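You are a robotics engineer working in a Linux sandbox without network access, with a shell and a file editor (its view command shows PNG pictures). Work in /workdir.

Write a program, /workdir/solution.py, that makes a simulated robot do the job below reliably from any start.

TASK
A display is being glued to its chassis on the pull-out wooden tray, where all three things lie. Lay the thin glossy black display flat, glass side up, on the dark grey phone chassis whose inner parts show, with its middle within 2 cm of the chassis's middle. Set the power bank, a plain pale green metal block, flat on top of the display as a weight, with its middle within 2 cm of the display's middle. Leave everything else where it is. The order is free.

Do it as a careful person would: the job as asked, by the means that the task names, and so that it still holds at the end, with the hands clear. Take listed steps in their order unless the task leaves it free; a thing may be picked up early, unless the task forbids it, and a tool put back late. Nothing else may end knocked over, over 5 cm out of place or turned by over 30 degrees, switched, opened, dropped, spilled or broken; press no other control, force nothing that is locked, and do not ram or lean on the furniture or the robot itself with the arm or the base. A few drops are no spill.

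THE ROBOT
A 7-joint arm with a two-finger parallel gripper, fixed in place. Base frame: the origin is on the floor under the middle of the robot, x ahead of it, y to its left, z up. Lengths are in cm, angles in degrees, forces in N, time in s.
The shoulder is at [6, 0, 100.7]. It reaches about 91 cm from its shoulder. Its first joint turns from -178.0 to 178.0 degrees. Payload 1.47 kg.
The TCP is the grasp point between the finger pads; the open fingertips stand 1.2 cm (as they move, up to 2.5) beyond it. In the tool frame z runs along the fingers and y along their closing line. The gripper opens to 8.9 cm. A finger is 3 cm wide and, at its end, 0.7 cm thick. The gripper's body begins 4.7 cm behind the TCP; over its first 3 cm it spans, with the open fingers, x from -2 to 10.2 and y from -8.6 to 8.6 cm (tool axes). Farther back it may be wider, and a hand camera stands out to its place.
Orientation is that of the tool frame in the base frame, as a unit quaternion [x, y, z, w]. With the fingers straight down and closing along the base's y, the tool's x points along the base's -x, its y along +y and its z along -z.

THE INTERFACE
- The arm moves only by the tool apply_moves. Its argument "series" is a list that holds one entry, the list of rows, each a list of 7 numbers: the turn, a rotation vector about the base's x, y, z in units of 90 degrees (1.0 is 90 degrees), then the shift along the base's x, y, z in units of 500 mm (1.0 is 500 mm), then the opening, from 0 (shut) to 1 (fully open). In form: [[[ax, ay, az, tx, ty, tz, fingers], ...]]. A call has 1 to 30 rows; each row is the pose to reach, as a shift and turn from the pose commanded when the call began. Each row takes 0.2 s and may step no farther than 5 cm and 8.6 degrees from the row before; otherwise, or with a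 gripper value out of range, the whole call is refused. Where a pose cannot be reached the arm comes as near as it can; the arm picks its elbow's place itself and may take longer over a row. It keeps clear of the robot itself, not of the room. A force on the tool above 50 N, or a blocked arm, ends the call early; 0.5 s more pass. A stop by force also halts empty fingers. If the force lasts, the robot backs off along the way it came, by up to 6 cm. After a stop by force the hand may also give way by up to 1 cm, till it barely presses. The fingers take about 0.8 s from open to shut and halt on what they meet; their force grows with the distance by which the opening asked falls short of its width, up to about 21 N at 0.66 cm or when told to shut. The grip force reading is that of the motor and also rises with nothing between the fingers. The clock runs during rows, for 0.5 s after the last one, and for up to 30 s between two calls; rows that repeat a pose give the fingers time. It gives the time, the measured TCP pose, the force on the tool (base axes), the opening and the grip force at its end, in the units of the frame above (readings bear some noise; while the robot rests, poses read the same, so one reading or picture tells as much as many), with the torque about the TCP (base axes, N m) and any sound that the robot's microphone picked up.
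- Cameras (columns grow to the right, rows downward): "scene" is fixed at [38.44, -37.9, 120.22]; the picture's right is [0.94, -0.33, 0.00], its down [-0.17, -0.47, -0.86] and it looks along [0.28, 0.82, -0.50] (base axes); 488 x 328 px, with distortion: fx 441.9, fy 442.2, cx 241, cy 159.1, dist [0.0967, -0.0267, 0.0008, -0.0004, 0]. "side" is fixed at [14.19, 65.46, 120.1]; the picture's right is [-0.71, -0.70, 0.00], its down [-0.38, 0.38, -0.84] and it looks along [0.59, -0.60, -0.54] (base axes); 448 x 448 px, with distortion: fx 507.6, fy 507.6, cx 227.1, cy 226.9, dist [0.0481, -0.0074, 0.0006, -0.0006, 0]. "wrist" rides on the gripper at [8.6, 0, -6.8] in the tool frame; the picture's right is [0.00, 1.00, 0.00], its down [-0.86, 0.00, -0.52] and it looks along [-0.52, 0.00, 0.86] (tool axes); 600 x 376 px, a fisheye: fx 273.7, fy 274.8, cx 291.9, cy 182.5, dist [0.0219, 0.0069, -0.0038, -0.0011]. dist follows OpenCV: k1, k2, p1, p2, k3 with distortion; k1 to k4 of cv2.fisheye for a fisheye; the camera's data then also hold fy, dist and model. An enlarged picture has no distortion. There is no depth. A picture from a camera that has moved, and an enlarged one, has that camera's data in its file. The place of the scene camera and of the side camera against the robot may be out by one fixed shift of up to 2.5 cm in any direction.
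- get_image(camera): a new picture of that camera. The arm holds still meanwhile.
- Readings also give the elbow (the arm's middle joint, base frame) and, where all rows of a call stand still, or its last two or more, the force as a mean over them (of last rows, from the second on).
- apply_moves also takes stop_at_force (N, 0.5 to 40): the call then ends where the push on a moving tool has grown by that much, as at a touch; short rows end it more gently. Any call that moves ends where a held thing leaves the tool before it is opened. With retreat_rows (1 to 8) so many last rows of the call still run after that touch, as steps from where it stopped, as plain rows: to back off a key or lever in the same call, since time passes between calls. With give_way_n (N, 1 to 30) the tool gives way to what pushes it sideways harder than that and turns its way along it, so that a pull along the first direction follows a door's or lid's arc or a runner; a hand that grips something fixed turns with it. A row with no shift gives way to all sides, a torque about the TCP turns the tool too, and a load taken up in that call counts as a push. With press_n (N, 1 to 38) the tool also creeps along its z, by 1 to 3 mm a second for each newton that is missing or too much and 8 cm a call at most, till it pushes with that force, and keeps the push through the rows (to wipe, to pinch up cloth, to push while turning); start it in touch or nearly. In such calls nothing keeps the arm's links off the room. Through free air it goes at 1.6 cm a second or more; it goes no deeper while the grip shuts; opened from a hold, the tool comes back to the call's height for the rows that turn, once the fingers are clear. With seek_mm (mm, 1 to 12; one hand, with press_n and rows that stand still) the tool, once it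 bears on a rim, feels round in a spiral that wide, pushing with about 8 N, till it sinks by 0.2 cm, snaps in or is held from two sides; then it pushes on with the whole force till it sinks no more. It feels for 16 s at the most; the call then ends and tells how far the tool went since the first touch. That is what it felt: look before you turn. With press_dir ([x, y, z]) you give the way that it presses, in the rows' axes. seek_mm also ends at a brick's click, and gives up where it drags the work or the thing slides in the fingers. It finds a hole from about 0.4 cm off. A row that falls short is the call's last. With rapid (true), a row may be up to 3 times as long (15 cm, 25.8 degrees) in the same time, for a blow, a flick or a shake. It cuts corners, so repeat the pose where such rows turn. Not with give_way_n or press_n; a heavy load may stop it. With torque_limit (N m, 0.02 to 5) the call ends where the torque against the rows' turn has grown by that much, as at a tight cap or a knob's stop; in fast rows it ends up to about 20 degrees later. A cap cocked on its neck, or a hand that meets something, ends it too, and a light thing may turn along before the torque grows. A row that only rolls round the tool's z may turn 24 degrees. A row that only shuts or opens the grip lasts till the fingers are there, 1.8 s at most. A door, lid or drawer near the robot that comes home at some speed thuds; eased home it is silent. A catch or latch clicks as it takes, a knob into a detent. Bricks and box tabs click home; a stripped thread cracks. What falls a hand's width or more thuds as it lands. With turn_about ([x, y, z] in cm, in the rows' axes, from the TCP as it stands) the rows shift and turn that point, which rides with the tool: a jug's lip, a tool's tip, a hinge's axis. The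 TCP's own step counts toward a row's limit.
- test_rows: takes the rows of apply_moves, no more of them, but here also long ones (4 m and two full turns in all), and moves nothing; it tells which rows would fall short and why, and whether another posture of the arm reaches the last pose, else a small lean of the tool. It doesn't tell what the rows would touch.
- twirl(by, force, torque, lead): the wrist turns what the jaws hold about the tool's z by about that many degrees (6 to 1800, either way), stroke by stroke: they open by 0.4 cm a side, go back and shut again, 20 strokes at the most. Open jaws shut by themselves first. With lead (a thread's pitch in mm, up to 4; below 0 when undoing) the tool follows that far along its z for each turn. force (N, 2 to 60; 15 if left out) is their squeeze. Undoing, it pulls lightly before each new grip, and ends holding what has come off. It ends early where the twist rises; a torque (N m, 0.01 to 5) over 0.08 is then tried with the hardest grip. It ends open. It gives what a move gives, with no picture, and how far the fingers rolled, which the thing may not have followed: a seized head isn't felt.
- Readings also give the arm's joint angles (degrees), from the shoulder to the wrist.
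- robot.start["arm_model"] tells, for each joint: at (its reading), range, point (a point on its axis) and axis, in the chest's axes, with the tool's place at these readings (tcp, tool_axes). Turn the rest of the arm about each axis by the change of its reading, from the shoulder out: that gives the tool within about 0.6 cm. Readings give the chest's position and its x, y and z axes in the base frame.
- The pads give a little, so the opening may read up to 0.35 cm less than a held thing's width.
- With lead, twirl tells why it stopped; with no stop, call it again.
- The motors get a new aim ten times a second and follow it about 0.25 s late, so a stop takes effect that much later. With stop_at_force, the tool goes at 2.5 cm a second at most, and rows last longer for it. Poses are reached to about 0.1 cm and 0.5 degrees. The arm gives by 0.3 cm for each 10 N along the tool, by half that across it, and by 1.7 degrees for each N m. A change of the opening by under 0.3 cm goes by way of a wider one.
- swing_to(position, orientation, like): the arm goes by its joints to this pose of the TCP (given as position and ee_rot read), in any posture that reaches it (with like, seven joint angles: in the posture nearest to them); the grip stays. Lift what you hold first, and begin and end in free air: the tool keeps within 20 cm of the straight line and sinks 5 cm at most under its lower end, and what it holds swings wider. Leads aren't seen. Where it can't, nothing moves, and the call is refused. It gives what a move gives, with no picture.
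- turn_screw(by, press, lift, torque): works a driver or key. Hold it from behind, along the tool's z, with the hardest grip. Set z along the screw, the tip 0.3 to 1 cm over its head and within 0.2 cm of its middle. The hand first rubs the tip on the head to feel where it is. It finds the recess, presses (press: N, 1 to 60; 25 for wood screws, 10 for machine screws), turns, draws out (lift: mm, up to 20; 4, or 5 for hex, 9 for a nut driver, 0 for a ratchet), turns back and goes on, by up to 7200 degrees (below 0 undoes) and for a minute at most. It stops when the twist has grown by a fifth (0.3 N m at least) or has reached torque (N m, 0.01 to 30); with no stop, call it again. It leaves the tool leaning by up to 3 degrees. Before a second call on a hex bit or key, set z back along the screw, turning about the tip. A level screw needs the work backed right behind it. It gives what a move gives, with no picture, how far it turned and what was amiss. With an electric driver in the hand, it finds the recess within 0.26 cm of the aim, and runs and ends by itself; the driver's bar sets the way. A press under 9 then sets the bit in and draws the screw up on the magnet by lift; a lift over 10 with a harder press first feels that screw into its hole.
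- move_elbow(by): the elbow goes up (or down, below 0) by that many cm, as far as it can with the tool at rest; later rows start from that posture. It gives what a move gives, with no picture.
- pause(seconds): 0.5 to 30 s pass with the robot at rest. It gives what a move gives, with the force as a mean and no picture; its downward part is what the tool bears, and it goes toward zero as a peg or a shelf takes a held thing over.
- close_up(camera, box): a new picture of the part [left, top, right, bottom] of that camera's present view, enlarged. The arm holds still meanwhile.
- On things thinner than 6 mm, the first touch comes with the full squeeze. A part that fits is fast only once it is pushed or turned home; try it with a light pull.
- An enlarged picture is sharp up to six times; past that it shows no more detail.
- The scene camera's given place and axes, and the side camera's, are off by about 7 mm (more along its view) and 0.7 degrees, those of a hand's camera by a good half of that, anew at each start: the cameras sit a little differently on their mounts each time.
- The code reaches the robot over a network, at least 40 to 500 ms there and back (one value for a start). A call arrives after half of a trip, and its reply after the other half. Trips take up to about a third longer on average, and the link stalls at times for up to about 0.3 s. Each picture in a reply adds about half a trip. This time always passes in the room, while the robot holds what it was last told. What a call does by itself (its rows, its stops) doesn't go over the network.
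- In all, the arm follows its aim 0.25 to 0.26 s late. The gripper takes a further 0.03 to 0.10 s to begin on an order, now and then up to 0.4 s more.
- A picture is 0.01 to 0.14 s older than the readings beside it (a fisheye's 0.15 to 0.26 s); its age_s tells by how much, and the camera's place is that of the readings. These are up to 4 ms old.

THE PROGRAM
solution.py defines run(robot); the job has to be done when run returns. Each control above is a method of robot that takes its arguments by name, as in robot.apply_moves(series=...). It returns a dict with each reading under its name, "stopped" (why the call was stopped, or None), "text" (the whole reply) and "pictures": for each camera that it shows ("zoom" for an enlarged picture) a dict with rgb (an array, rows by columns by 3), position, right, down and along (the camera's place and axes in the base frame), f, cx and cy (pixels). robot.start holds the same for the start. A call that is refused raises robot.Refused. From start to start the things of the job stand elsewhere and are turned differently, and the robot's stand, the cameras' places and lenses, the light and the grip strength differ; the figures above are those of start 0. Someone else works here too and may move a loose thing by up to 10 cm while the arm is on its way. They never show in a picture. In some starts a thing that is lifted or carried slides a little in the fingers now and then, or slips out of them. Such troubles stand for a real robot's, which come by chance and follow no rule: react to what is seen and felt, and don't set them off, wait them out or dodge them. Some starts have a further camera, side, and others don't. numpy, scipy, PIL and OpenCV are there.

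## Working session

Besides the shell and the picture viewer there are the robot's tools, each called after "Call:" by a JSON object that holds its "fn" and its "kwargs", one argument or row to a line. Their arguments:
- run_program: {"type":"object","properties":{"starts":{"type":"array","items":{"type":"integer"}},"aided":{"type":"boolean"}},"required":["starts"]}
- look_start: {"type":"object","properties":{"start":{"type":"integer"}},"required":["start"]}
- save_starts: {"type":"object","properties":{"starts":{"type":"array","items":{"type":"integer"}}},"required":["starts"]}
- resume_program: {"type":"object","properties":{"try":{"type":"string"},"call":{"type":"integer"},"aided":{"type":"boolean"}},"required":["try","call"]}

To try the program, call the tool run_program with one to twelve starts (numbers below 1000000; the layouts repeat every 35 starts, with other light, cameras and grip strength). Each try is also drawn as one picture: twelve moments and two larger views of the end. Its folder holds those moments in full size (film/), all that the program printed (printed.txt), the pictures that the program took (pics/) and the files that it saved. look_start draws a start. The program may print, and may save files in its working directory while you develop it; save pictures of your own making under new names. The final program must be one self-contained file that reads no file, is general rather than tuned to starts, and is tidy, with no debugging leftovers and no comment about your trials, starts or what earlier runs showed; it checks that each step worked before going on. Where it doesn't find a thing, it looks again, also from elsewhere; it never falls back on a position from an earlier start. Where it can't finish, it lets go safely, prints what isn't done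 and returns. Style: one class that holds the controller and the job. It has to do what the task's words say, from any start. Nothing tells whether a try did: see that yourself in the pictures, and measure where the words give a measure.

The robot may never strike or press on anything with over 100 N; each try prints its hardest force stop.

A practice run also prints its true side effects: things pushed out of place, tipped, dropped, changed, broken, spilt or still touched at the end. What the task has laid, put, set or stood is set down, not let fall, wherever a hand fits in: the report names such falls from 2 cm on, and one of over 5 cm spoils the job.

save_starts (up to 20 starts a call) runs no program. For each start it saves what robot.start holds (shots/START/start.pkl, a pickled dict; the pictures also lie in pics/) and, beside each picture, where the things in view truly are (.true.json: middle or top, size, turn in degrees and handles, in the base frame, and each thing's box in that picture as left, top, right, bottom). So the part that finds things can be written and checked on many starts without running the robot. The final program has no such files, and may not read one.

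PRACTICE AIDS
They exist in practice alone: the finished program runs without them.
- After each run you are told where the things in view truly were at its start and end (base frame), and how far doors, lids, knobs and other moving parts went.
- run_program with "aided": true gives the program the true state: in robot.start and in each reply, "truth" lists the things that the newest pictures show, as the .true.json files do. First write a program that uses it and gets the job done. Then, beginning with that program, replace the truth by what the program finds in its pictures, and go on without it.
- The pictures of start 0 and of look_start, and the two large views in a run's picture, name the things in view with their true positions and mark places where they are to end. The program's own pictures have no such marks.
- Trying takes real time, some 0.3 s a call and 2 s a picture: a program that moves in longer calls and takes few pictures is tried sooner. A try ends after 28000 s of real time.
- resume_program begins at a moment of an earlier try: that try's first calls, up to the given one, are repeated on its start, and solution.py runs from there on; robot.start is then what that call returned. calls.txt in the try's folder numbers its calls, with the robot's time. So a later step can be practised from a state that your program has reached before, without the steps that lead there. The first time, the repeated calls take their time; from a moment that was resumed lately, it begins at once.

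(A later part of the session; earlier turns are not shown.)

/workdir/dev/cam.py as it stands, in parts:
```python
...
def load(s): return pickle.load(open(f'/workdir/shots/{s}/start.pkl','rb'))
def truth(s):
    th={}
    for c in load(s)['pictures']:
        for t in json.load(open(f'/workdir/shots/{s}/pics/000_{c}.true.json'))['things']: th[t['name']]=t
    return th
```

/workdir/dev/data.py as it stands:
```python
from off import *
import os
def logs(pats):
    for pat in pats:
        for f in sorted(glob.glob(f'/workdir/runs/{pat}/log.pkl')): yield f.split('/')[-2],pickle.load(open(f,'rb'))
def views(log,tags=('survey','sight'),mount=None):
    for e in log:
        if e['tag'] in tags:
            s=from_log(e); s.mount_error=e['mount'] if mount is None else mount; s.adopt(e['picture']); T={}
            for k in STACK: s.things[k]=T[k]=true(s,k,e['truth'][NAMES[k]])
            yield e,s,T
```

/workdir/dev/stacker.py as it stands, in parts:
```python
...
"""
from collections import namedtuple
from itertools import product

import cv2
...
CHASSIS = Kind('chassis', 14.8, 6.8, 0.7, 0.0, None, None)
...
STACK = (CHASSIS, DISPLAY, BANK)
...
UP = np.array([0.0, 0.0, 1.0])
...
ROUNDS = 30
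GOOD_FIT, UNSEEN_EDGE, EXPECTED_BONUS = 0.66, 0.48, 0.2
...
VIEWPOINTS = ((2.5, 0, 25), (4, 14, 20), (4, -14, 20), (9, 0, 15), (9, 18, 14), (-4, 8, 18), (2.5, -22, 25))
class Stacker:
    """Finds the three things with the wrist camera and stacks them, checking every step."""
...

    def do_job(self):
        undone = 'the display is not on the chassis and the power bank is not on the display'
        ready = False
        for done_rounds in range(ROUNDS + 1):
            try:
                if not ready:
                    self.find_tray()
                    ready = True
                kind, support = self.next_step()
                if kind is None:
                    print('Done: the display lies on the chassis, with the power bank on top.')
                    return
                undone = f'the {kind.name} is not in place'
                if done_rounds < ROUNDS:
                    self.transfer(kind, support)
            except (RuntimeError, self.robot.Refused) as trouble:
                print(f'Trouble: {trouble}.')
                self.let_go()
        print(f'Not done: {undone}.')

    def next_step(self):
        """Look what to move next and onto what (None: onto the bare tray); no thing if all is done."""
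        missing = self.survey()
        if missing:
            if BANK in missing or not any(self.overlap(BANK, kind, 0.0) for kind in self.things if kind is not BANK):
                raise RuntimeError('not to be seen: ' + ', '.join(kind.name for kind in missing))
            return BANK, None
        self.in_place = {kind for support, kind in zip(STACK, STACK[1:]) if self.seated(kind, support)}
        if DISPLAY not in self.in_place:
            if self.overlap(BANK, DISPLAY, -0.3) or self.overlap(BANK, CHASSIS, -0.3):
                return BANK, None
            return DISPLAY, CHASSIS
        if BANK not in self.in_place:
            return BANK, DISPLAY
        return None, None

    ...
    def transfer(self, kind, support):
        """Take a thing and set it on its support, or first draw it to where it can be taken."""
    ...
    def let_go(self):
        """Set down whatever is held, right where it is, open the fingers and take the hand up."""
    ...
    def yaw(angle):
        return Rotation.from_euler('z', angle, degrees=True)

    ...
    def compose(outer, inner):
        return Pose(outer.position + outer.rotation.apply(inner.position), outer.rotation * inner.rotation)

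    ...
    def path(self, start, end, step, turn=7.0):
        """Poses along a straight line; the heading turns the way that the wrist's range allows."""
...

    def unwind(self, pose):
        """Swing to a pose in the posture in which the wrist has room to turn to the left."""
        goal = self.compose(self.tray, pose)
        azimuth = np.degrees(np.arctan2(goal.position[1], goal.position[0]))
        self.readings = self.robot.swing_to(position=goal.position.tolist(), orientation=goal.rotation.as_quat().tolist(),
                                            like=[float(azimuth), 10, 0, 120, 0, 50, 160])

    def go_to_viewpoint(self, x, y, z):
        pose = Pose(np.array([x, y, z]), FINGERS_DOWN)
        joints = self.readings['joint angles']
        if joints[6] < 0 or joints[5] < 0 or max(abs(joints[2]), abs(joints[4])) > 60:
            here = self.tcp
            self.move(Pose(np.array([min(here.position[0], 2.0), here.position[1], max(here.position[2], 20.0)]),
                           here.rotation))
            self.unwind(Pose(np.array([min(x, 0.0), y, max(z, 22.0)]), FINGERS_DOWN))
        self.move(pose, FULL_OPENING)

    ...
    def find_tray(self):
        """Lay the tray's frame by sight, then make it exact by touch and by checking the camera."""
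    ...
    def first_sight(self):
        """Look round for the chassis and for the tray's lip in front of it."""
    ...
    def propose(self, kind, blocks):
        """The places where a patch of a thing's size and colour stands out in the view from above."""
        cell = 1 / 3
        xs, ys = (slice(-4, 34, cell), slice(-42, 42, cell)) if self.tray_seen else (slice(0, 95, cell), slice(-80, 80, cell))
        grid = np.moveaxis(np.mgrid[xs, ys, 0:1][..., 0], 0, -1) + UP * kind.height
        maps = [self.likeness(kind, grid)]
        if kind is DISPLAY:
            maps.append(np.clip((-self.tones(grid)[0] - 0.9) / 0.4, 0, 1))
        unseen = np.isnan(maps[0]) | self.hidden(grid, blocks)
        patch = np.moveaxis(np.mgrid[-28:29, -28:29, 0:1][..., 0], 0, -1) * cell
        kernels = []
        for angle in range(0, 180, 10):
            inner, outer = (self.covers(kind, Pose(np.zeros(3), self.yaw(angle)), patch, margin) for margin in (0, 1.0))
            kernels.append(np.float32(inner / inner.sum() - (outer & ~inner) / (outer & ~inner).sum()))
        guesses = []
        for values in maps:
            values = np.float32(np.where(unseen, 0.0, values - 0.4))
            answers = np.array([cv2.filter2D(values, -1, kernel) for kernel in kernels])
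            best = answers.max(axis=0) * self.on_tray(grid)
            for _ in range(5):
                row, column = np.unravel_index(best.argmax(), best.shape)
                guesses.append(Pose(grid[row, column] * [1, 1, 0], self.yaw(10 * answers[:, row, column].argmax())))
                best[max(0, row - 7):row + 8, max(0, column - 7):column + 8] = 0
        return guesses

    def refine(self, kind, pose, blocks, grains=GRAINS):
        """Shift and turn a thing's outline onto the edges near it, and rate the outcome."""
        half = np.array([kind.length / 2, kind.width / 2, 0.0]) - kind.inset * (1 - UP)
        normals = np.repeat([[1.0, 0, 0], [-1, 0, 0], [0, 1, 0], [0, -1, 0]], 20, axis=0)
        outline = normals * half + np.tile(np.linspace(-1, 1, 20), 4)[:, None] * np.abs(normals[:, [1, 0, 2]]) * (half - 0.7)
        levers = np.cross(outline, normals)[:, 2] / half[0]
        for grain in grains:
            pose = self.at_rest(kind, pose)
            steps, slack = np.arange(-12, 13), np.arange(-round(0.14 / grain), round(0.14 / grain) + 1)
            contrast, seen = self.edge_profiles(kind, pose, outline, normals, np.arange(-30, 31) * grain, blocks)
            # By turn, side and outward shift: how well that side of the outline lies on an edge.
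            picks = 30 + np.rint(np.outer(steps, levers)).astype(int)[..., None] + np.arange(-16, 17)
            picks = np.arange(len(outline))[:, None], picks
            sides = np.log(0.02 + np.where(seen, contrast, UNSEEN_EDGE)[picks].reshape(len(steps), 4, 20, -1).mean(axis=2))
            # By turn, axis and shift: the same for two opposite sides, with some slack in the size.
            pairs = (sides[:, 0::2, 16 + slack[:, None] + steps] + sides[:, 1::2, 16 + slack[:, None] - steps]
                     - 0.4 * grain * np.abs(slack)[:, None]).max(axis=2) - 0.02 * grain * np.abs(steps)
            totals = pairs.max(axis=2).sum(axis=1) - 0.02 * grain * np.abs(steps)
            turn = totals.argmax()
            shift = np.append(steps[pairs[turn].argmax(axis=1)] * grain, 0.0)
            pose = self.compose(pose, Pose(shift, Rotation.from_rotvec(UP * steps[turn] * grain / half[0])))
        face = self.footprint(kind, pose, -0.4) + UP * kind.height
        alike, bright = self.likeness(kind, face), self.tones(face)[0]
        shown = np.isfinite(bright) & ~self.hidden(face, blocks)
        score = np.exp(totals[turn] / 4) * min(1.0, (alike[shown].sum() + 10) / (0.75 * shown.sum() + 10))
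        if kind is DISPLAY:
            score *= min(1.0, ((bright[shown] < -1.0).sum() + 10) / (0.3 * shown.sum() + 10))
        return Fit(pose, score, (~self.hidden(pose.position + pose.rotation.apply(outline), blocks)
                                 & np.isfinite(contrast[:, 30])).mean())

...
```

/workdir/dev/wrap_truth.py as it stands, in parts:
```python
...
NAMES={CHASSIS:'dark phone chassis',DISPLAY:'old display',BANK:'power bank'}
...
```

```bash
cd /workdir/dev; head -12 ../runs/023_start227/calls.txt | cut -c1-400; python - <<'E'
from data import *
log=pickle.load(open('/workdir/runs/023_start227/log.pkl','rb'))
for e in log[:5]: print(e['tag'],e['readings']['time_s'],e['readings']['position'],e['readings']['joint angles'],e['tray'][0].round(1))
import collections
# start postures
for k in range(20):
    st=cam.load(k); print(k,st['position'],st['joint angles'])
E
grep -l "no way" ../runs/*/printed.txt
```

```text
1 0.2 s get_image
2 3.6 s apply_moves
3 4.9 s apply_moves
4 5.2 s get_image
5 8.6 s apply_moves
6 15.8 s swing_to
7 16.9 s apply_moves
8 17.1 s get_image
9 20.1 s apply_moves
10 20.3 s get_image
11 24.6 s apply_moves
12 26.0 s apply_moves
first_sight 0.0 [53.25, -4.2, 88.56] [-80.7, 42.8, 87.1, 119.9, -47.7, 66.7, -151.1] [ 0.  0. 67.]
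first_sight 4.9 [53.25, -4.2, 88.56] [-80.7, 42.8, 87.1, 119.9, -47.7, 66.7, -151.1] [ 0.  0. 67.]
view_tray 16.9 [48.64, 25.96, 92.08] [24.9, 8.3, 6.8, 114.8, -1.2, 57.0, 167.9] [46.9 24.1 67. ]
check_bare 20.1 [62.3, 18.97, 73.82] [17.1, 41.7, 1.7, 96.9, -1.5, 41.6, 154.1] [47.3 23.7 67. ]
check_bare 26.0 [62.21, 18.7, 71.52] [17.4, 44.1, 1.1, 97.1, -0.9, 38.7, 153.6] [47.3 23.7 67. ]
0 [43.78, 17.78, 88.57] [24.9, -3.5, 0.3, 135.3, 0.0, 48.2, -154.9]
1 [23.94, 32.64, 93.62] [59.6, -16.6, 1.4, 139.4, 0.5, 57.3, -119.3]
2 [42.65, 23.8, 89.93] [32.6, -1.3, 0.4, 130.2, 0.0, 51.1, -147.0]
3 [52.07, 11.76, 92.13] [-63.3, 34.9, 88.8, 117.8, -38.5, 66.9, -137.4]
4 [52.24, 11.13, 89.91] [-62.5, 37.0, 86.3, 119.3, -41.6, 64.8, -136.4]
5 [36.83, 13.27, 90.94] [67.4, -29.6, -42.1, 147.7, -23.2, 57.3, -137.7]
6 [31.13, 33.84, 89.19] [52.5, -3.4, 0.9, 134.0, 0.1, 49.4, -126.7]
7 [38.14, 21.96, 89.07] [41.7, -9.4, -7.2, 140.5, -1.7, 48.7, -144.4]
8 [35.79, 29.07, 87.45] [44.1, -2.6, 0.2, 136.3, 0.0, 46.3, -135.7]
9 [39.98, 23.0, 87.96] [33.9, -4.2, 0.2, 137.2, 0.0, 47.0, -146.0]
10 [53.25, -4.23, 91.67] [-82.5, 43.9, 92.1, 117.5, -46.9, 71.9, -151.3]
11 [50.48, -4.66, 96.71] [-101.8, -47.7, 75.7, 118.0, 46.5, 81.1, 138.2]
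12 [35.95, 13.12, 92.1] [57.2, -29.4, -31.7, 148.4, -17.6, 58.4, -141.6]
13 [43.53, 30.48, 96.11] [32.1, 3.0, 7.1, 114.4, -0.4, 62.6, -140.6]
14 [41.56, 24.43, 90.98] [34.2, -3.2, 0.2, 130.5, 0.0, 52.7, -145.6]
15 [17.34, 34.89, 86.88] [69.7, -11.1, 2.3, 146.4, 0.6, 44.6, -108.5]
16 [15.98, 35.22, 91.35] [73.4, -16.2, 0.7, 142.8, 0.2, 53.3, -106.1]
17 [15.79, 38.85, 87.78] [74.6, -5.8, 1.3, 139.2, 0.2, 46.6, -104.3]
18 [52.02, -12.11, 91.29] [61.6, 48.5, -93.1, 117.0, 50.9, 74.6, 128.9]
19 [30.89, 35.15, 91.5] [53.7, -3.8, 1.0, 130.2, 0.1, 53.6, -125.4]
../runs/023_start227/printed.txt
```

```bash
cd /workdir/dev; python - <<'E'
from data import *
K=[b+i for b in (0,70,105,140,175,210,245) for i in range(20)]
import os
done={int(f.split('start')[-1]) for f in glob.glob('/workdir/runs/*_start*') if int(f.split('/')[-1][:3])>=10}
for k in K:
    st=cam.load(k); j=st['joint angles']
    if abs(j[2])>60: print(k,'*' if k in done else ' ',np.round(st['position']).tolist(),np.round(j).tolist(),np.round(cam.truth(k)[NAMES[CHASSIS]]['centre'][:2]).tolist() if NAMES[CHASSIS] in cam.truth(k) else '')
E
```

```text
3 * [52.0, 12.0, 92.0] [-63.0, 35.0, 89.0, 118.0, -38.0, 67.0, -137.0] [54.0, 31.0]
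4 * [52.0, 11.0, 90.0] [-62.0, 37.0, 86.0, 119.0, -42.0, 65.0, -136.0] [61.0, 31.0]
10 * [53.0, -4.0, 92.0] [-82.0, 44.0, 92.0, 118.0, -47.0, 72.0, -151.0] [50.0, 28.0]
11   [50.0, -5.0, 97.0] [-102.0, -48.0, 76.0, 118.0, 46.0, 81.0, 138.0] [54.0, 24.0]
18   [52.0, -12.0, 91.0] [62.0, 48.0, -93.0, 117.0, 51.0, 75.0, 129.0] [54.0, 31.0]
71   [39.0, -4.0, 86.0] [-71.0, -37.0, 64.0, 151.0, 41.0, 55.0, 141.0] [47.0, 31.0]
75   [52.0, 11.0, 89.0] [-62.0, 38.0, 85.0, 120.0, -43.0, 64.0, -136.0] [54.0, 31.0]
81 * [53.0, 4.0, 92.0] [107.0, -39.0, -89.0, 118.0, -43.0, 70.0, -144.0] [54.0, 24.0]
82   [53.0, -1.0, 87.0] [-75.0, 42.0, 84.0, 121.0, -48.0, 64.0, -147.0] [61.0, 31.0]
83   [52.0, 11.0, 91.0] [-63.0, 37.0, 87.0, 119.0, -41.0, 66.0, -137.0] [50.0, 28.0]
86   [53.0, -5.0, 93.0] [-85.0, 43.0, 94.0, 116.0, -46.0, 74.0, -153.0] [50.0, 35.0]
109   [53.0, 5.0, 95.0] [105.0, -34.0, -87.0, 115.0, -36.0, 71.0, -147.0] [61.0, 31.0]
110   [53.0, -4.0, 95.0] [71.0, 55.0, -100.0, 113.0, 54.0, 85.0, 136.0] [54.0, 31.0]
113   [46.0, -6.0, 97.0] [-94.0, -47.0, 68.0, 127.0, 44.0, 79.0, 135.0] [54.0, 31.0]
114   [53.0, -0.0, 88.0] [-76.0, 44.0, 87.0, 120.0, -49.0, 67.0, -146.0] [54.0, 31.0]
115   [53.0, 5.0, 94.0] [-73.0, 38.0, 92.0, 116.0, -41.0, 71.0, -144.0] [50.0, 28.0]
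117 * [45.0, -9.0, 86.0] [-95.0, -23.0, 81.0, 138.0, 31.0, 50.0, 144.0] [61.0, 31.0]
140   [53.0, 9.0, 89.0] [-65.0, 39.0, 86.0, 120.0, -44.0, 65.0, -138.0] [55.0, 30.0]
141   [47.0, -8.0, 97.0] [-100.0, -46.0, 70.0, 124.0, 44.0, 79.0, 133.0] [47.0, 31.0]
183   [53.0, 5.0, 93.0] [107.0, -38.0, -89.0, 117.0, -41.0, 70.0, -144.0] [54.0, 31.0]
187   [47.0, -5.0, 95.0] [-99.0, 47.0, 108.0, 127.0, -46.0, 78.0, -150.0] [61.0, 31.0]
189   [53.0, -1.0, 94.0] [100.0, -38.0, -87.0, 116.0, -40.0, 71.0, -152.0] [50.0, 28.0]
192   [49.0, -12.0, 97.0] [-110.0, -46.0, 76.0, 119.0, 45.0, 80.0, 129.0] [50.0, 28.0]
213   [53.0, -6.0, 89.0] [69.0, 50.0, -91.0, 119.0, 53.0, 72.0, 136.0] [54.0, 31.0]
221 * [52.0, -14.0, 91.0] [59.0, 47.0, -92.0, 117.0, 50.0, 73.0, 127.0] [54.0, 24.0]
223   [53.0, 6.0, 95.0] [108.0, -36.0, -87.0, 116.0, -38.0, 71.0, -144.0] [50.0, 28.0]
226   [53.0, 1.0, 88.0] [-74.0, 43.0, 86.0, 120.0, -48.0, 66.0, -144.0] [50.0, 35.0]
227 * [53.0, -4.0, 89.0] [-81.0, 43.0, 87.0, 120.0, -48.0, 67.0, -151.0] [50.0, 28.0]
247   [53.0, 6.0, 88.0] [-67.0, 41.0, 85.0, 121.0, -46.0, 64.0, -139.0] [54.0, 31.0]
253   [53.0, 1.0, 89.0] [-75.0, 43.0, 88.0, 120.0, -47.0, 68.0, -145.0] [54.0, 31.0]
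255   [53.0, 3.0, 92.0] [106.0, -40.0, -88.0, 117.0, -43.0, 70.0, -145.0] [50.0, 28.0]
260   [53.0, -4.0, 94.0] [72.0, 53.0, -99.0, 114.0, 53.0, 82.0, 137.0] [57.0, 35.0]
262   [47.0, -8.0, 97.0] [-99.0, -47.0, 70.0, 124.0, 45.0, 80.0, 134.0] [50.0, 28.0]
263   [53.0, -3.0, 93.0] [73.0, 55.0, -98.0, 116.0, 55.0, 81.0, 137.0] [54.0, 31.0]
```

```bash
cd /workdir/dev; python - <<'E'
s=open('stacker.py').read()
a=s.index("    def unwind(self"); b=s.index("    def go_to_viewpoint(self")
s=s[:a]+'''    def unwind(self, pose):
        """Swing to a pose, or to free air near it, in the posture in which the wrist has room to turn left."""
        goal = self.compose(self.tray, pose)
        azimuth = np.degrees(np.arctan2(goal.position[1], goal.position[0]))
        for back, aside in product((0.0, 6.0, 12.0), (0.0, -12.0, 12.0)):
            position = goal.position + self.yaw(azimuth).apply([-back, aside, back / 2])
            with suppress(self.robot.Refused):
                self.readings = self.robot.swing_to(
                    position=position.tolist(), orientation=goal.rotation.as_quat().tolist(),
                    like=[float(azimuth), 10, 0, 120, 0, 50, 160])
                return
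        raise RuntimeError('the arm found no way to unwind')

'''+s[b:]
s=s.replace("from collections import namedtuple\n","from collections import namedtuple\nfrom contextlib import suppress\n")
open('stacker.py','w').write(s)
E
cat stacker.py > ../solution.py; cat >> ../solution.py <<'E'
class Spy:
    def __init__(s,r): s.r=r; s.start=r.start; s.Refused=r.Refused
    def __getattr__(s,n): return getattr(s.r,n)
    def swing_to(s,**k):
        try:
            r=s.r.swing_to(**k); print('ok',np.round(k['position']),r['time_s'],np.round(r['joint angles']),r['stopped']); return r
        except s.Refused as e: print('refused',np.round(k['position']),e); raise
def run(robot):
    s=Stacker(Spy(robot)); print(np.round(s.readings['joint angles'])); s.first_sight(); s.go_to_viewpoint(*VIEWPOINTS[0]); print(np.round(s.readings['joint angles']))
E
```

```text
(no output)
```

Call:
{"fn": "run_program", "kwargs": {
  "starts": [227,86,187,82,189,192,260,226],
  "aided": true
}}

```text
start 227: the program ran to its end; ended at 12 s after 4 calls; force stops 0; side effects: none; picture: runs/024_start227/film.png
truly, at the start (base frame, cm): old display middle [41.7, 41.4, 67.1], turned -45.0 degrees; dark phone chassis middle [50.2, 27.6, 67.3], turned 45.0 degrees; power bank middle [67.6, 12.7, 67.5], turned -45.0 degrees; stickered sliding door middle [72.1, 28.9, 88.0], slid to 0.0 (shut 27.0, open 0.0); inner sliding door middle [72.9, 30.3, 88.0], slid to 0.0 (shut 36.0, open 0.0); metal bracket middle [59.5, 29.4, 67.1], turned -100.0 degrees; camera module middle [75.0, 23.5, 67.6], turned -15.0 degrees; display backing plate middle [66.6, 29.1, 67.0], turned -15.0 degrees; clear box lid middle [76.6, 25.5, 70.6], turned -76.0 degrees; rubber band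 middle [56.1, 31.9, 67.1]; camera module middle [73.8, 26.3, 67.6], turned -45.0 degrees; packing tape roll middle [83.2, 18.9, 69.2], turned -55.0 degrees; clear parts box middle [76.6, 25.5, 68.7], turned -76.0 degrees; small parts bag middle [61.0, 34.2, 67.3]
truly, at the end (base frame, cm): old display middle [41.7, 41.4, 67.1], turned -45.0 degrees; dark phone chassis middle [50.2, 27.6, 67.3], turned 45.0 degrees; power bank middle [67.6, 12.7, 67.5], turned -45.0 degrees; stickered sliding door middle [72.1, 28.9, 88.0], slid to 0.0 (shut 27.0, open 0.0); inner sliding door middle [72.9, 30.3, 88.0], slid to 0.0 (shut 36.0, open 0.0); rubber band middle [56.1, 31.9, 67.1]; metal bracket middle [59.5, 29.4, 67.1], turned -100.0 degrees; flex connector middle [58.6, 48.6, 78.1], turned 34.0 degrees; small parts bag middle [61.0, 34.2, 67.3]; display backing plate middle [66.6, 29.1, 67.0], turned -15.0 degrees; new display middle [59.8, 40.5, 67.1], turned -52.0 degrees; pull-out tray middle [63.1, 35.9, 66.3], slid to 20.0 (shut 0.0, open 20.0); yellow cleaning cloth middle [62.3, 42.6, 67.9]; red opening pick middle [60.2, 53.8, 78.0], turned -8.0 degrees; scrap antenna bezel middle [53.8, 57.8, 78.7], turned -162.0 degrees; camera module middle [73.8, 26.3, 67.6], turned -45.0 degrees
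truly, parts that move: stickered sliding door slides from 270 (shut) to 0 (open) mm: 0 at the start, 0 to 0 on the way, 0 at the end; inner sliding door slides from 360 (shut) to 0 (open) mm: 0 at the start, 0 to 0 on the way, 0 at the end; pull-out tray slides from 0 (shut) to 200 (open) mm: 200 at the start, 200 to 200 on the way, 200 at the end
[ -81.   43.   87.  120.  -48.   67. -151.]
ok [47. 24. 92.] 10.9 [ 20.   4.  11. 121.  -1.  56. 166.] None
[ 21.   8.  11. 115.  -2.  57. 168.]

start 86: the program ran to its end; ended at 12 s after 4 calls; force stops 0; side effects: none; picture: runs/024_start86/film.png
truly, at the start (base frame, cm): old display middle [49.8, 51.2, 67.1], turned -45.0 degrees; dark phone chassis middle [50.2, 34.6, 67.3], turned 45.0 degrees; power bank middle [66.3, 18.9, 67.5], turned -45.0 degrees
truly, at the end (base frame, cm): old display middle [49.8, 51.2, 67.1], turned -45.0 degrees; dark phone chassis middle [50.2, 34.6, 67.3], turned 45.0 degrees; power bank middle [66.3, 18.9, 67.5], turned -45.0 degrees; stickered sliding door middle [72.1, 35.9, 88.0], slid to 0.0 (shut 27.0, open 0.0); inner sliding door middle [72.9, 37.4, 88.0], slid to 0.0 (shut 36.0, open 0.0); rubber band middle [56.1, 38.9, 67.1]; metal bracket middle [59.5, 36.4, 67.1], turned -100.0 degrees; flex connector middle [58.6, 55.6, 78.1], turned 34.0 degrees; small parts bag middle [61.0, 41.2, 67.3]; new display middle [59.8, 47.6, 67.1], turned -52.0 degrees; display backing plate middle [66.6, 36.2, 67.0], turned -15.0 degrees; pull-out tray middle [63.1, 42.9, 66.3], slid to 20.0 (shut 0.0, open 20.0); yellow cleaning cloth middle [62.3, 49.6, 67.9]; red opening pick middle [60.2, 60.8, 78.0], turned -8.0 degrees; scrap antenna bezel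 middle [53.8, 64.8, 78.7], turned -162.0 degrees; camera module middle [73.8, 33.4, 67.6], turned -45.0 degrees
truly, parts that move: stickered sliding door slides from 270 (shut) to 0 (open) mm: 0 at the start, 0 to 0 on the way, 0 at the end; inner sliding door slides from 360 (shut) to 0 (open) mm: 0 at the start, 0 to 0 on the way, 0 at the end; pull-out tray slides from 0 (shut) to 200 (open) mm: 200 at the start, 200 to 200 on the way, 200 at the end
[ -85.   43.   94.  116.  -46.   74. -153.]
ok [46. 32. 92.] 10.7 [ 36.  11.   2. 111.  -1.  58. 174.] None
[ 36.  15.   3. 106.  -1.  59. 175.]

start 187: the program ran to its end; ended at 12 s after 4 calls; force stops 0; side effects: none; picture: runs/024_start187/film.png
truly, at the start (base frame, cm): old display middle [54.1, 48.4, 67.1], turned -45.0 degrees; dark phone chassis middle [60.8, 31.1, 67.3], turned 45.0 degrees; power bank middle [80.9, 16.0, 67.5], turned -45.0 degrees
truly, at the end (base frame, cm): old display middle [54.1, 48.4, 67.1], turned -45.0 degrees; dark phone chassis middle [60.8, 31.1, 67.3], turned 45.0 degrees; power bank middle [80.9, 16.0, 67.5], turned -45.0 degrees; stickered sliding door middle [82.7, 32.4, 88.0], slid to 0.0 (shut 27.0, open 0.0); inner sliding door middle [83.5, 33.9, 88.0], slid to 0.0 (shut 36.0, open 0.0); rubber band middle [66.7, 35.4, 67.1]; metal bracket middle [70.1, 32.9, 67.1], turned -100.0 degrees; flex connector middle [69.2, 52.1, 78.1], turned 35.0 degrees; small parts bag middle [71.6, 37.7, 67.3]; display backing plate middle [77.2, 32.6, 67.0], turned -15.0 degrees; new display middle [70.4, 44.1, 67.1], turned -52.0 degrees; pull-out tray middle [73.7, 39.4, 66.3], slid to 20.0 (shut 0.0, open 20.0); yellow cleaning cloth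 middle [72.9, 46.1, 67.9]; red opening pick middle [70.8, 57.3, 78.0], turned -8.0 degrees; camera module middle [84.4, 29.9, 67.6], turned -45.0 degrees; scrap antenna bezel middle [64.4, 61.3, 78.7], turned -162.0 degrees
truly, parts that move: stickered sliding door slides from 270 (shut) to 0 (open) mm: 0 at the start, 0 to 0 on the way, 0 at the end; inner sliding door slides from 360 (shut) to 0 (open) mm: 0 at the start, 0 to 0 on the way, 0 at the end; pull-out tray slides from 0 (shut) to 200 (open) mm: 200 at the start, 200 to 200 on the way, 200 at the end
[ -99.   47.  108.  127.  -46.   78. -150.]
ok [57. 27. 92.] 10.6 [ 35.  23.  -8.  94.   4.  63. 161.] None
[ 35.  28.  -8.  87.   4.  65. 162.]

start 82: the program ran to its end; ended at 13 s after 4 calls; force stops 0; side effects: none; picture: runs/024_start82/film.png
truly, at the start (base frame, cm): old display middle [54.2, 48.4, 67.1], turned -45.0 degrees; dark phone chassis middle [60.8, 31.1, 67.3], turned 45.0 degrees; power bank middle [80.9, 16.0, 67.5], turned -45.0 degrees; metal bracket middle [70.1, 32.9, 67.1], turned -100.0 degrees; rubber band middle [66.7, 35.4, 67.1]; stickered sliding door middle [82.7, 32.4, 88.0], slid to 0.0 (shut 27.0, open 0.0)
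truly, at the end (base frame, cm): old display middle [54.2, 48.4, 67.1], turned -45.0 degrees; dark phone chassis middle [60.8, 31.1, 67.3], turned 45.0 degrees; power bank middle [80.9, 16.0, 67.5], turned -45.0 degrees; stickered sliding door middle [82.7, 32.4, 88.0], slid to 0.0 (shut 27.0, open 0.0); inner sliding door middle [83.5, 33.8, 88.0], slid to 0.0 (shut 36.0, open 0.0); rubber band middle [66.7, 35.4, 67.1]; metal bracket middle [70.1, 32.9, 67.1], turned -100.0 degrees; flex connector middle [69.2, 52.1, 78.1], turned 34.0 degrees; small parts bag middle [71.6, 37.7, 67.3]; display backing plate middle [77.2, 32.6, 67.0], turned -15.0 degrees; new display middle [70.4, 44.1, 67.1], turned -52.0 degrees; pull-out tray middle [73.7, 39.4, 66.3], slid to 20.0 (shut 0.0, open 20.0); yellow cleaning cloth middle [72.9, 46.1, 67.9]; red opening pick middle [70.8, 57.3, 78.0], turned -8.0 degrees; scrap antenna bezel middle [64.4, 61.3, 78.7], turned -162.0 degrees; clear box lid middle [87.2, 29.1, 70.6], turned -76.0 degrees
truly, parts that move: stickered sliding door slides from 270 (shut) to 0 (open) mm: 0 at the start, 0 to 0 on the way, 0 at the end; inner sliding door slides from 360 (shut) to 0 (open) mm: 0 at the start, 0 to 0 on the way, 0 at the end; pull-out tray slides from 0 (shut) to 200 (open) mm: 200 at the start, 200 to 200 on the way, 200 at the end
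[ -75.   42.   84.  121.  -48.   64. -147.]
ok [57. 27. 92.] 11.3 [ 34.  23.  -7.  95.   3.  62. 161.] None
[ 36.  28.  -9.  88.   5.  65. 161.]

start 189: the program ran to its end; ended at 12 s after 4 calls; force stops 0; side effects: none; picture: runs/024_start189/film.png
truly, at the start (base frame, cm): old display middle [52.5, 46.7, 67.1], turned -45.0 degrees; dark phone chassis middle [50.2, 27.6, 67.3], turned 45.0 degrees; power bank middle [74.2, 9.0, 67.5], turned -45.0 degrees; stickered sliding door middle [72.1, 28.9, 88.0], slid to 0.0 (shut 27.0, open 0.0); inner sliding door middle [72.9, 30.3, 88.0], slid to 0.0 (shut 36.0, open 0.0); metal bracket middle [59.5, 29.4, 67.1], turned -100.0 degrees; camera module middle [75.0, 23.5, 67.6], turned -15.0 degrees; clear box lid middle [76.6, 25.5, 70.6], turned -76.0 degrees; display backing plate middle [66.6, 29.1, 67.0], turned -15.0 degrees; rubber band middle [56.1, 31.9, 67.1]; camera module middle [73.8, 26.3, 67.6], turned -45.0 degrees; packing tape roll middle [83.2, 18.9, 69.2], turned -55.0 degrees; clear parts box middle [76.6, 25.5, 68.7], turned -76.0 degrees; small parts bag middle [61.0, 34.2, 67.3]
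truly, at the end (base frame, cm): old display middle [52.5, 46.7, 67.1], turned -45.0 degrees; dark phone chassis middle [50.2, 27.6, 67.3], turned 45.0 degrees; power bank middle [74.2, 9.0, 67.5], turned -45.0 degrees; stickered sliding door middle [72.1, 28.9, 88.0], slid to 0.0 (shut 27.0, open 0.0); inner sliding door middle [72.9, 30.3, 88.0], slid to 0.0 (shut 36.0, open 0.0); rubber band middle [56.1, 31.9, 67.1]; metal bracket middle [59.5, 29.4, 67.1], turned -100.0 degrees; flex connector middle [58.6, 48.6, 78.1], turned 34.0 degrees; small parts bag middle [61.0, 34.2, 67.3]; display backing plate middle [66.6, 29.1, 67.0], turned -15.0 degrees; new display middle [59.8, 40.5, 67.1], turned -52.0 degrees; pull-out tray middle [63.1, 35.9, 66.3], slid to 20.0 (shut 0.0, open 20.0); yellow cleaning cloth middle [62.4, 42.6, 67.9]; red opening pick middle [60.2, 53.8, 78.0], turned -8.0 degrees; scrap antenna bezel middle [53.8, 57.8, 78.7], turned -162.0 degrees; camera module middle [73.8, 26.3, 67.6], turned -45.0 degrees
truly, parts that move: stickered sliding door slides from 270 (shut) to 0 (open) mm: 0 at the start, 0 to 0 on the way, 0 at the end; inner sliding door slides from 360 (shut) to 0 (open) mm: 0 at the start, 0 to 0 on the way, 0 at the end; pull-out tray slides from 0 (shut) to 200 (open) mm: 200 at the start, 200 to 200 on the way, 200 at the end
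[ 100.  -38.  -87.  116.  -40.   71. -152.]
ok [46. 24. 92.] 11.1 [ 46.   3. -16. 122.   1.  55. 165.] None
[ 46.   8. -15. 116.   2.  57. 164.]

start 192: the program ran to its end; ended at 8 s after 4 calls; force stops 0; side effects: none; picture: runs/024_start192/film.png
truly, at the start (base frame, cm): old display middle [41.7, 41.5, 67.1], turned -45.0 degrees; dark phone chassis middle [50.2, 27.6, 67.3], turned 45.0 degrees; power bank middle [67.6, 12.8, 67.5], turned -45.0 degrees
truly, at the end (base frame, cm): old display middle [41.7, 41.5, 67.1], turned -45.0 degrees; dark phone chassis middle [50.2, 27.6, 67.3], turned 45.0 degrees; power bank middle [67.6, 12.8, 67.5], turned -45.0 degrees; stickered sliding door middle [72.1, 28.9, 88.0], slid to 0.0 (shut 27.0, open 0.0); inner sliding door middle [72.9, 30.3, 88.0], slid to 0.0 (shut 36.0, open 0.0); rubber band middle [56.1, 31.9, 67.1]; metal bracket middle [59.5, 29.4, 67.1], turned -100.0 degrees; small parts bag middle [61.0, 34.2, 67.3]; flex connector middle [58.6, 48.6, 78.1], turned 35.0 degrees; display backing plate middle [66.6, 29.1, 67.0], turned -15.0 degrees; new display middle [59.8, 40.6, 67.1], turned -52.0 degrees; pull-out tray middle [63.1, 35.9, 66.3], slid to 20.0 (shut 0.0, open 20.0); yellow cleaning cloth middle [62.3, 42.6, 67.9]; red opening pick middle [60.2, 53.8, 78.0], turned -8.0 degrees; camera module middle [73.8, 26.3, 67.6], turned -45.0 degrees; clear box lid middle [76.6, 25.6, 70.6], turned -76.0 degrees
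truly, parts that move: stickered sliding door slides from 270 (shut) to 0 (open) mm: 0 at the start, 0 to 0 on the way, 0 at the end; inner sliding door slides from 360 (shut) to 0 (open) mm: 0 at the start, 0 to 0 on the way, 0 at the end; pull-out tray slides from 0 (shut) to 200 (open) mm: 200 at the start, 200 to 200 on the way, 200 at the end
[-110.  -46.   76.  119.   45.   80.  129.]
ok [46. 23. 92.] 7.2 [ 20.   2.  10. 123.  -0.  55. 165.] None
[ 21.   6.  10. 118.  -1.  56. 166.]

start 260: the program ran to its end; ended at 8 s after 4 calls; force stops 0; side effects: none; picture: runs/024_start260/film.png
truly, at the start (base frame, cm): old display middle [55.6, 50.7, 67.1], turned -45.0 degrees; dark phone chassis middle [57.3, 34.7, 67.3], turned 45.0 degrees; power bank middle [78.8, 19.5, 67.5], turned -45.0 degrees
truly, at the end (base frame, cm): old display middle [55.6, 50.7, 67.1], turned -45.0 degrees; dark phone chassis middle [57.3, 34.7, 67.3], turned 45.0 degrees; power bank middle [78.8, 19.5, 67.5], turned -45.0 degrees; stickered sliding door middle [79.2, 36.0, 88.0], slid to 0.0 (shut 27.0, open 0.0); inner sliding door middle [79.9, 37.4, 88.0], slid to 0.0 (shut 36.0, open 0.0); rubber band middle [63.2, 39.0, 67.1]; metal bracket middle [66.6, 36.5, 67.1], turned -100.0 degrees; flex connector middle [65.7, 55.6, 78.1], turned 35.0 degrees; small parts bag middle [68.1, 41.3, 67.3]; display backing plate middle [73.6, 36.2, 67.0], turned -15.0 degrees; new display middle [66.8, 47.6, 67.1], turned -52.0 degrees; pull-out tray middle [70.2, 43.0, 66.3], slid to 20.0 (shut 0.0, open 20.0); yellow cleaning cloth middle [69.3, 49.7, 67.9]; red opening pick middle [67.3, 60.9, 78.0], turned -8.0 degrees; scrap antenna bezel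 middle [60.9, 64.9, 78.7], turned -162.0 degrees; camera module middle [80.9, 33.4, 67.6], turned -45.0 degrees
truly, parts that move: stickered sliding door slides from 270 (shut) to 0 (open) mm: 0 at the start, 0 to 0 on the way, 0 at the end; inner sliding door slides from 360 (shut) to 0 (open) mm: 0 at the start, 0 to 0 on the way, 0 at the end; pull-out tray slides from 0 (shut) to 200 (open) mm: 200 at the start, 200 to 200 on the way, 200 at the end
[ 72.  53. -99. 114.  53.  82. 137.]
ok [53. 31. 92.] 6.8 [ 37.  20.  -4.  99.   2.  61. 167.] None
[ 37.  25.  -4.  92.   2.  63. 167.]

start 226: the program ran to its end; ended at 12 s after 4 calls; force stops 0; side effects: none; picture: runs/024_start226/film.png
truly, at the start (base frame, cm): old display middle [49.8, 51.2, 67.1], turned -45.0 degrees; dark phone chassis middle [50.2, 34.6, 67.3], turned 45.0 degrees; power bank middle [66.3, 18.9, 67.5], turned -45.0 degrees; stickered sliding door middle [72.1, 35.9, 88.0], slid to 0.0 (shut 27.0, open 0.0); inner sliding door middle [72.9, 37.4, 88.0], slid to 0.0 (shut 36.0, open 0.0); metal bracket middle [59.5, 36.4, 67.1], turned -100.0 degrees; camera module middle [75.0, 30.6, 67.6], turned -15.0 degrees; clear box lid middle [76.6, 32.6, 70.6], turned -76.0 degrees; display backing plate middle [66.6, 36.2, 67.0], turned -15.0 degrees; packing tape roll middle [83.2, 26.0, 69.2], turned -55.0 degrees; camera module middle [73.8, 33.4, 67.6], turned -45.0 degrees; rubber band middle [56.1, 38.9, 67.1]; clear parts box middle [76.6, 32.6, 68.7], turned -76.0 degrees
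truly, at the end (base frame, cm): old display middle [49.8, 51.2, 67.1], turned -45.0 degrees; dark phone chassis middle [50.2, 34.6, 67.3], turned 45.0 degrees; power bank middle [66.3, 18.9, 67.5], turned -45.0 degrees; stickered sliding door middle [72.1, 35.9, 88.0], slid to 0.0 (shut 27.0, open 0.0); inner sliding door middle [72.9, 37.4, 88.0], slid to 0.0 (shut 36.0, open 0.0); rubber band middle [56.1, 38.9, 67.1]; metal bracket middle [59.5, 36.4, 67.1], turned -100.0 degrees; flex connector middle [58.6, 55.6, 78.1], turned 34.0 degrees; small parts bag middle [61.0, 41.2, 67.3]; new display middle [59.8, 47.6, 67.1], turned -52.0 degrees; display backing plate middle [66.6, 36.2, 67.0], turned -15.0 degrees; pull-out tray middle [63.1, 42.9, 66.3], slid to 20.0 (shut 0.0, open 20.0); yellow cleaning cloth middle [62.3, 49.6, 67.9]; red opening pick middle [60.2, 60.8, 78.0], turned -8.0 degrees; scrap antenna bezel middle [53.8, 64.8, 78.7], turned -162.0 degrees; camera module middle [73.8, 33.4, 67.6], turned -45.0 degrees
truly, parts that move: stickered sliding door slides from 270 (shut) to 0 (open) mm: 0 at the start, 0 to 0 on the way, 0 at the end; inner sliding door slides from 360 (shut) to 0 (open) mm: 0 at the start, 0 to 0 on the way, 0 at the end; pull-out tray slides from 0 (shut) to 200 (open) mm: 200 at the start, 200 to 200 on the way, 200 at the end
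[ -74.   43.   86.  120.  -48.   66. -144.]
ok [46. 31. 92.] 11.1 [ 32.  10.   6. 113.  -1.  57. 174.] None
[ 37.  14.   2. 107.  -0.  59. 173.]
```

```bash
cd /workdir/dev; mv ../runs/021_start252/log.pkl ../runs/021_start252/log_bad.pkl; time python t_scores.py '01[0-9]_*' '02[0-3]_*' 2>&1 | cut -c1-230
```

```text
('chassis_stays', 'chassis', 'covered') 102 exp 0.50..0.60 vis 0.00 err<0.90 prop 0.00..0.00 false<0.61 023_start252 65.4 [2.8 3.4 0. ] 0.9 margin -0.01
('sight', 'chassis', 'covered') 20 exp 0.55..0.59 vis 0.28 err<0.43 prop 0.00..0.27 false<0.57 011_start1 97.5 [ 5.4 -0.7  0. ] 2.1 margin 0.02
('sight', 'display', '') 130 exp 0.79..0.92 vis 0.78 err<0.40 prop 0.78..0.92 false<0.71 011_start17 38.1 [ 6.  17.2  0. ] 3.2 margin 0.16
('sight', 'display', 'on') 29 exp 0.73..0.85 vis 0.71 err<0.27 prop 0.73..0.85 false<0.62 011_start7 138.4 [5.8 5.5 0.7] 1.1 margin 0.12
('sight', 'power bank', '') 150 exp 0.78..0.92 vis 0.78 err<0.36 prop 0.78..0.92 false<0.70 023_start249 85.5 [  5.4 -19.6   0. ] 1.9 margin 0.09
('sight', 'power bank', 'on') 4 exp 0.81..0.83 vis 1.00 err<0.13 prop 0.81..0.83 false<0.41 012_start44 226.6 [7.4 3.3 0.7] 2.9 margin 0.43
('survey', 'chassis', '') 60 exp 0.73..0.89 vis 1.00 err<0.41 prop 0.73..0.89 false<0.53 012_start46 24.6 [5.1 2.7 0. ] 1.1 margin 0.31
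('survey', 'chassis', 'covered') 140 exp 0.57..0.81 vis 0.28 err<0.50 prop 0.00..0.81 false<0.64 011_start12 98.8 [3.6 1.1 0. ] 1.8 margin 0.07
('survey', 'display', '') 60 exp 0.81..0.95 vis 0.74 err<0.61 prop 0.81..0.95 false<0.75 023_start212 27.4 [15.4 16.5  0. ] 1.1 margin 0.20
('survey', 'display', 'on') 88 exp 0.72..0.84 vis 1.00 err<0.57 prop 0.72..0.84 false<0.66 022_start252 78.1 [3.4 3.1 0.7] 1.3 margin 0.17
('survey', 'display', 'oncovered') 52 exp 0.56..0.67 vis 0.25 err<1.45 prop 0.00..0.64 false<0.66 012_start36 189.6 [ 20.3 -30.    0. ] 34.6 margin 0.00
('survey', 'power bank', '') 147 exp 0.86..0.94 vis 1.00 err<0.57 prop 0.86..0.94 false<0.52 022_start252 78.1 [ 21.6 -26.5   0. ] 13.1 margin 0.38
('survey', 'power bank', 'on') 53 exp 0.83..0.91 vis 1.00 err<0.32 prop 0.83..0.91 false<0.50 022_start252 126.1 [ 21.6 -26.5   0. ] 33.8 margin 0.34
real	8m38.889s
user	16m13.751s
sys	0m6.511s
```

```bash
cd /workdir/dev; python - <<'E'
s=open('stacker.py').read()
def rep(a,b,n=1):
    global s
    assert s.count(a)==n,(a,s.count(a)); s=s.replace(a,b)
a=s.index("    def do_job(self):"); b=s.index("    def next_step(self):")
s=s[:a]+'''    def do_job(self):
        """Look and move one thing a round, till a look shows the finished stack; the last round only looks."""
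        ready = False
        for rounds_left in range(ROUNDS, -1, -1):
            try:
                if not ready:
                    self.find_tray()
                    ready = True
                kind, support = self.next_step()
                if kind is None:
                    print('Done: the display lies on the chassis, with the power bank on top.')
                    return
                if rounds_left:
                    self.transfer(kind, support)
            except (RuntimeError, self.robot.Refused) as trouble:
                print(f'Trouble: {trouble}.')
                self.let_go()
        undone = [f'the {kind.name} is not on the {support.name}'
                  for support, kind in zip(STACK, STACK[1:]) if kind not in self.in_place]
        print(f'Not done: {" and ".join(undone) or "the stack could not be checked"}.')

'''+s[b:]
rep("""        xs, ys = (slice(-4, 34, cell), slice(-42, 42, cell)) if self.tray_seen else (slice(0, 95, cell), slice(-80, 80, cell))
        grid = np.moveaxis(np.mgrid[xs, ys, 0:1][..., 0], 0, -1) + UP * kind.height
""","""        near, far, side = (-4, 34, 42) if self.tray_seen else (0, 95, 80)
        grid = np.moveaxis(np.mgrid[near:far:cell, -side:side:cell, 0:1][..., 0], 0, -1) + UP * kind.height
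""")
rep("""        outline = normals * half + np.tile(np.linspace(-1, 1, 20), 4)[:, None] * np.abs(normals[:, [1, 0, 2]]) * (half - 0.7)
""","""        along = np.tile(np.linspace(-1, 1, 20), 4)[:, None] * np.abs(normals[:, [1, 0, 2]])
        outline = normals * half + along * (half - 0.7)
""")
rep("""            picks = np.arange(len(outline))[:, None], picks
            sides = np.log(0.02 + np.where(seen, contrast, UNSEEN_EDGE)[picks].reshape(len(steps), 4, 20, -1).mean(axis=2))
""","""            picked = np.where(seen, contrast, UNSEEN_EDGE)[np.arange(len(outline))[:, None], picks]
            sides = np.log(0.02 + picked.reshape(len(steps), 4, 20, -1).mean(axis=2))
""")
open('stacker.py','w').write(s)
E
awk 'length>120{print FILENAME": "FNR": "length}' stacker.py; python -m pyflakes stacker.py 2>&1 | head; python - <<'E'
import ast,re,collections
src=open('/workdir/dev/stacker.py').read(); t=ast.parse(src)
names=[n.name for n in ast.walk(t) if isinstance(n,ast.FunctionDef)]+[x.id for n in t.body if isinstance(n,ast.Assign) for tg in n.targets for x in ast.walk(tg) if isinstance(x,ast.Name)]
print([n for n in names if len(re.findall(r'\b'+n+r'\b',src))<2])
E
sed -n 1,135p stacker.py; wc -l stacker.py
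```

```text
python3.13: No module named pyflakes
['run', '__init__']
"""Lay the display on the phone chassis and weigh it down with the power bank.

Lengths are in cm, angles in degrees, forces in N. The job is worked out in the tray's frame:
x runs inward from the inner face of the front lip, y to the left, z up from the tray's floor.
"""
from collections import namedtuple
from contextlib import suppress
from itertools import product

import cv2
import numpy as np
from numpy.linalg import norm
from scipy.optimize import linprog
from scipy.spatial.transform import Rotation

# A thing's pose is that of the middle of its underside, with x along its length.
Pose = namedtuple('Pose', 'position rotation')
# Rounded edges make a thing look smaller by inset. The fingertips go down beside it to low_grip over
# its underside, and must get below high_grip.
Kind = namedtuple('Kind', 'name length width height inset low_grip high_grip')
# Where the fingertips' lowest corner meets a thing (in the thing's axes), and the hand's lean.
Grip = namedtuple('Grip', 'offset shift level pitch')
Plan = namedtuple('Plan', 'thing grip route')
Fit = namedtuple('Fit', 'pose score visible')
View = namedtuple('View', 'picture colours position axes hand_parts')

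CHASSIS = Kind('chassis', 14.8, 6.8, 0.7, 0.0, None, None)
DISPLAY = Kind('display', 12.0, 6.2, 0.3, 0.11, -0.2, 0.17)
BANK = Kind('power bank', 10.4, 6.2, 1.1, 0.14, 0.3, 0.9)
STACK = (CHASSIS, DISPLAY, BANK)

# The workplace.
ROUGH_TRAY_HEIGHT = 67.0
TRAY_DEPTH = 25.0       # what lies farther in is out of reach under the counter
TRAY_HALF_WIDTH = 31.5
LIP_WIDTH, LIP_HEIGHT = 1.2, 1.4
HAND_DEPTH = 19.5       # the counter's face, less a margin
CROSSWISE_DEPTH = 10.5  # farther in, the hand has no room to turn across the tray
TURNING_DEPTHS = (9.0, 13.0)    # a thing is swung round in front of the clutter
CARRY_HEIGHT, HEADROOM = 1.9, 1.5     # over the tray, and over what a thing is taken from or set on

# The robot.
UP = np.array([0.0, 0.0, 1.0])
FINGERS_DOWN = Rotation.from_quat([0, 1, 0, 0])
UPPER_ARM, FOREARM, FOREARM_SKEW, WRIST_OFFSET, HAND_LENGTH = 29.77, 35.12, 12.75, 7.6, 24.7
FULL_OPENING, CLEAR_OPENING, HOLD_OPENING, PRESS_OPENING = 8.89, 7.1, 5.3, 3.0
FINGER_WIDTH, FINGER_THICKNESS, FINGER_TAPER, TIP_ROUNDING = 3.0, 0.7, 0.33, 0.14
TIP_REACH = ((0.0, 3.0, 5.88, 6.4, 6.86, 7.57, 8.89), (2.46, 2.46, 2.14, 2.03, 1.89, 1.70, 1.23))
TIP_SIGHT = np.array([-0.61, 0.0, 0.79])    # from the wrist camera toward the shut fingertips
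HAND_CORNERS = np.array([corner for box in (
    ((-1.5, 1.5), (-4.6, 4.6), (-3.0, 2.2)),
    ((-1.5, 1.5), (-8.6, 8.6), (-8.0, -3.0)),
    ((-2.5, 2.5), (-5.5, 5.5), (-15.0, -4.7)),
    ((-5.5, -3.0), (-2.0, 2.0), (-12.0, -8.3)),
    ((8.0, 10.8), (-1.2, 1.2), (-9.0, -6.0)),
    ((-5.0, 5.0), (-5.0, 5.0), (-25.0, -15.0))) for corner in product(*box)])
PITCHES = (0, 8, 12, 16, 20, 24, 28)
TIP_CLEARANCE = 0.16    # the fingertips come forward as they close
TOUCH_FORCE, PRESS_FORCE = 3.0, 6.0

# The job.
SEATED_DISTANCE, SEATED_ANGLE = 1.5, 12.0
STRAY_DISTANCE = 0.9    # a thing that lands by chance is left only if it is this near
ROUNDS = 30
GOOD_FIT, UNSEEN_EDGE, EXPECTED_BONUS = 0.66, 0.48, 0.2
GLARE = np.log(250 + 8)  # where the red is burnt out, the tray loses its tint
GRAINS = (0.1, 0.035)   # steps of the coarse and of the fine search for an outline
VIEWPOINTS = ((2.5, 0, 25), (4, 14, 20), (4, -14, 20), (9, 0, 15), (9, 18, 14), (-4, 8, 18), (2.5, -22, 25))


class Stacker:
    """Finds the three things with the wrist camera and stacks them, checking every step."""

    def __init__(self, robot):
        self.robot = robot
        self.readings = robot.start
        self.opening = FULL_OPENING
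        self.tray = Pose(UP * ROUGH_TRAY_HEIGHT, Rotation.identity())
        self.tray_colour = None
        self.tray_seen = False
        self.mount_error, self.range_error = np.zeros(3), 0.0
        self.view = None
        self.things = {}
        self.failed_grips = {kind: [] for kind in STACK}
        self.in_place = set()
        self.turned_back = 0

    # ----- The job -----

    def do_job(self):
        """Look and move one thing a round, till a look shows the finished stack; the last round only looks."""
        ready = False
        for rounds_left in range(ROUNDS, -1, -1):
            try:
                if not ready:
                    self.find_tray()
                    ready = True
                kind, support = self.next_step()
                if kind is None:
                    print('Done: the display lies on the chassis, with the power bank on top.')
                    return
                if rounds_left:
                    self.transfer(kind, support)
            except (RuntimeError, self.robot.Refused) as trouble:
                print(f'Trouble: {trouble}.')
                self.let_go()
        undone = [f'the {kind.name} is not on the {support.name}'
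                  for support, kind in zip(STACK, STACK[1:]) if kind not in self.in_place]
        print(f'Not done: {" and ".join(undone) or "the stack could not be checked"}.')

    def next_step(self):
        """Look what to move next and onto what (None: onto the bare tray); no thing if all is done."""
        missing = self.survey()
        if missing:
            if BANK in missing or not any(self.overlap(BANK, kind, 0.0) for kind in self.things if kind is not BANK):
                raise RuntimeError('not to be seen: ' + ', '.join(kind.name for kind in missing))
            return BANK, None
        self.in_place = {kind for support, kind in zip(STACK, STACK[1:]) if self.seated(kind, support)}
        if DISPLAY not in self.in_place:
            if self.overlap(BANK, DISPLAY, -0.3) or self.overlap(BANK, CHASSIS, -0.3):
                return BANK, None
            return DISPLAY, CHASSIS
        if BANK not in self.in_place:
            return BANK, DISPLAY
        return None, None

    def seated(self, kind, support):
        upper, lower = self.things[kind], self.things[support]
        distance = SEATED_DISTANCE if kind in self.in_place else STRAY_DISTANCE
        skew = (self.heading(upper.rotation) - self.heading(lower.rotation) + 90) % 180 - 90
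        return (norm((upper.position - lower.position)[:2]) < distance and abs(skew) < SEATED_ANGLE
                and abs(upper.position[2] - lower.position[2] - support.height) < 0.1)

    def transfer(self, kind, support):
        """Take a thing and set it on its support, or first draw it to where it can be taken."""
873 stacker.py
```

```bash
cd /workdir/dev; cp stacker.py ../solution.py; python -c "import sys; sys.path.insert(0,'/workdir'); import solution"; rm -rf ../__pycache__
```

```text
(no output)
```

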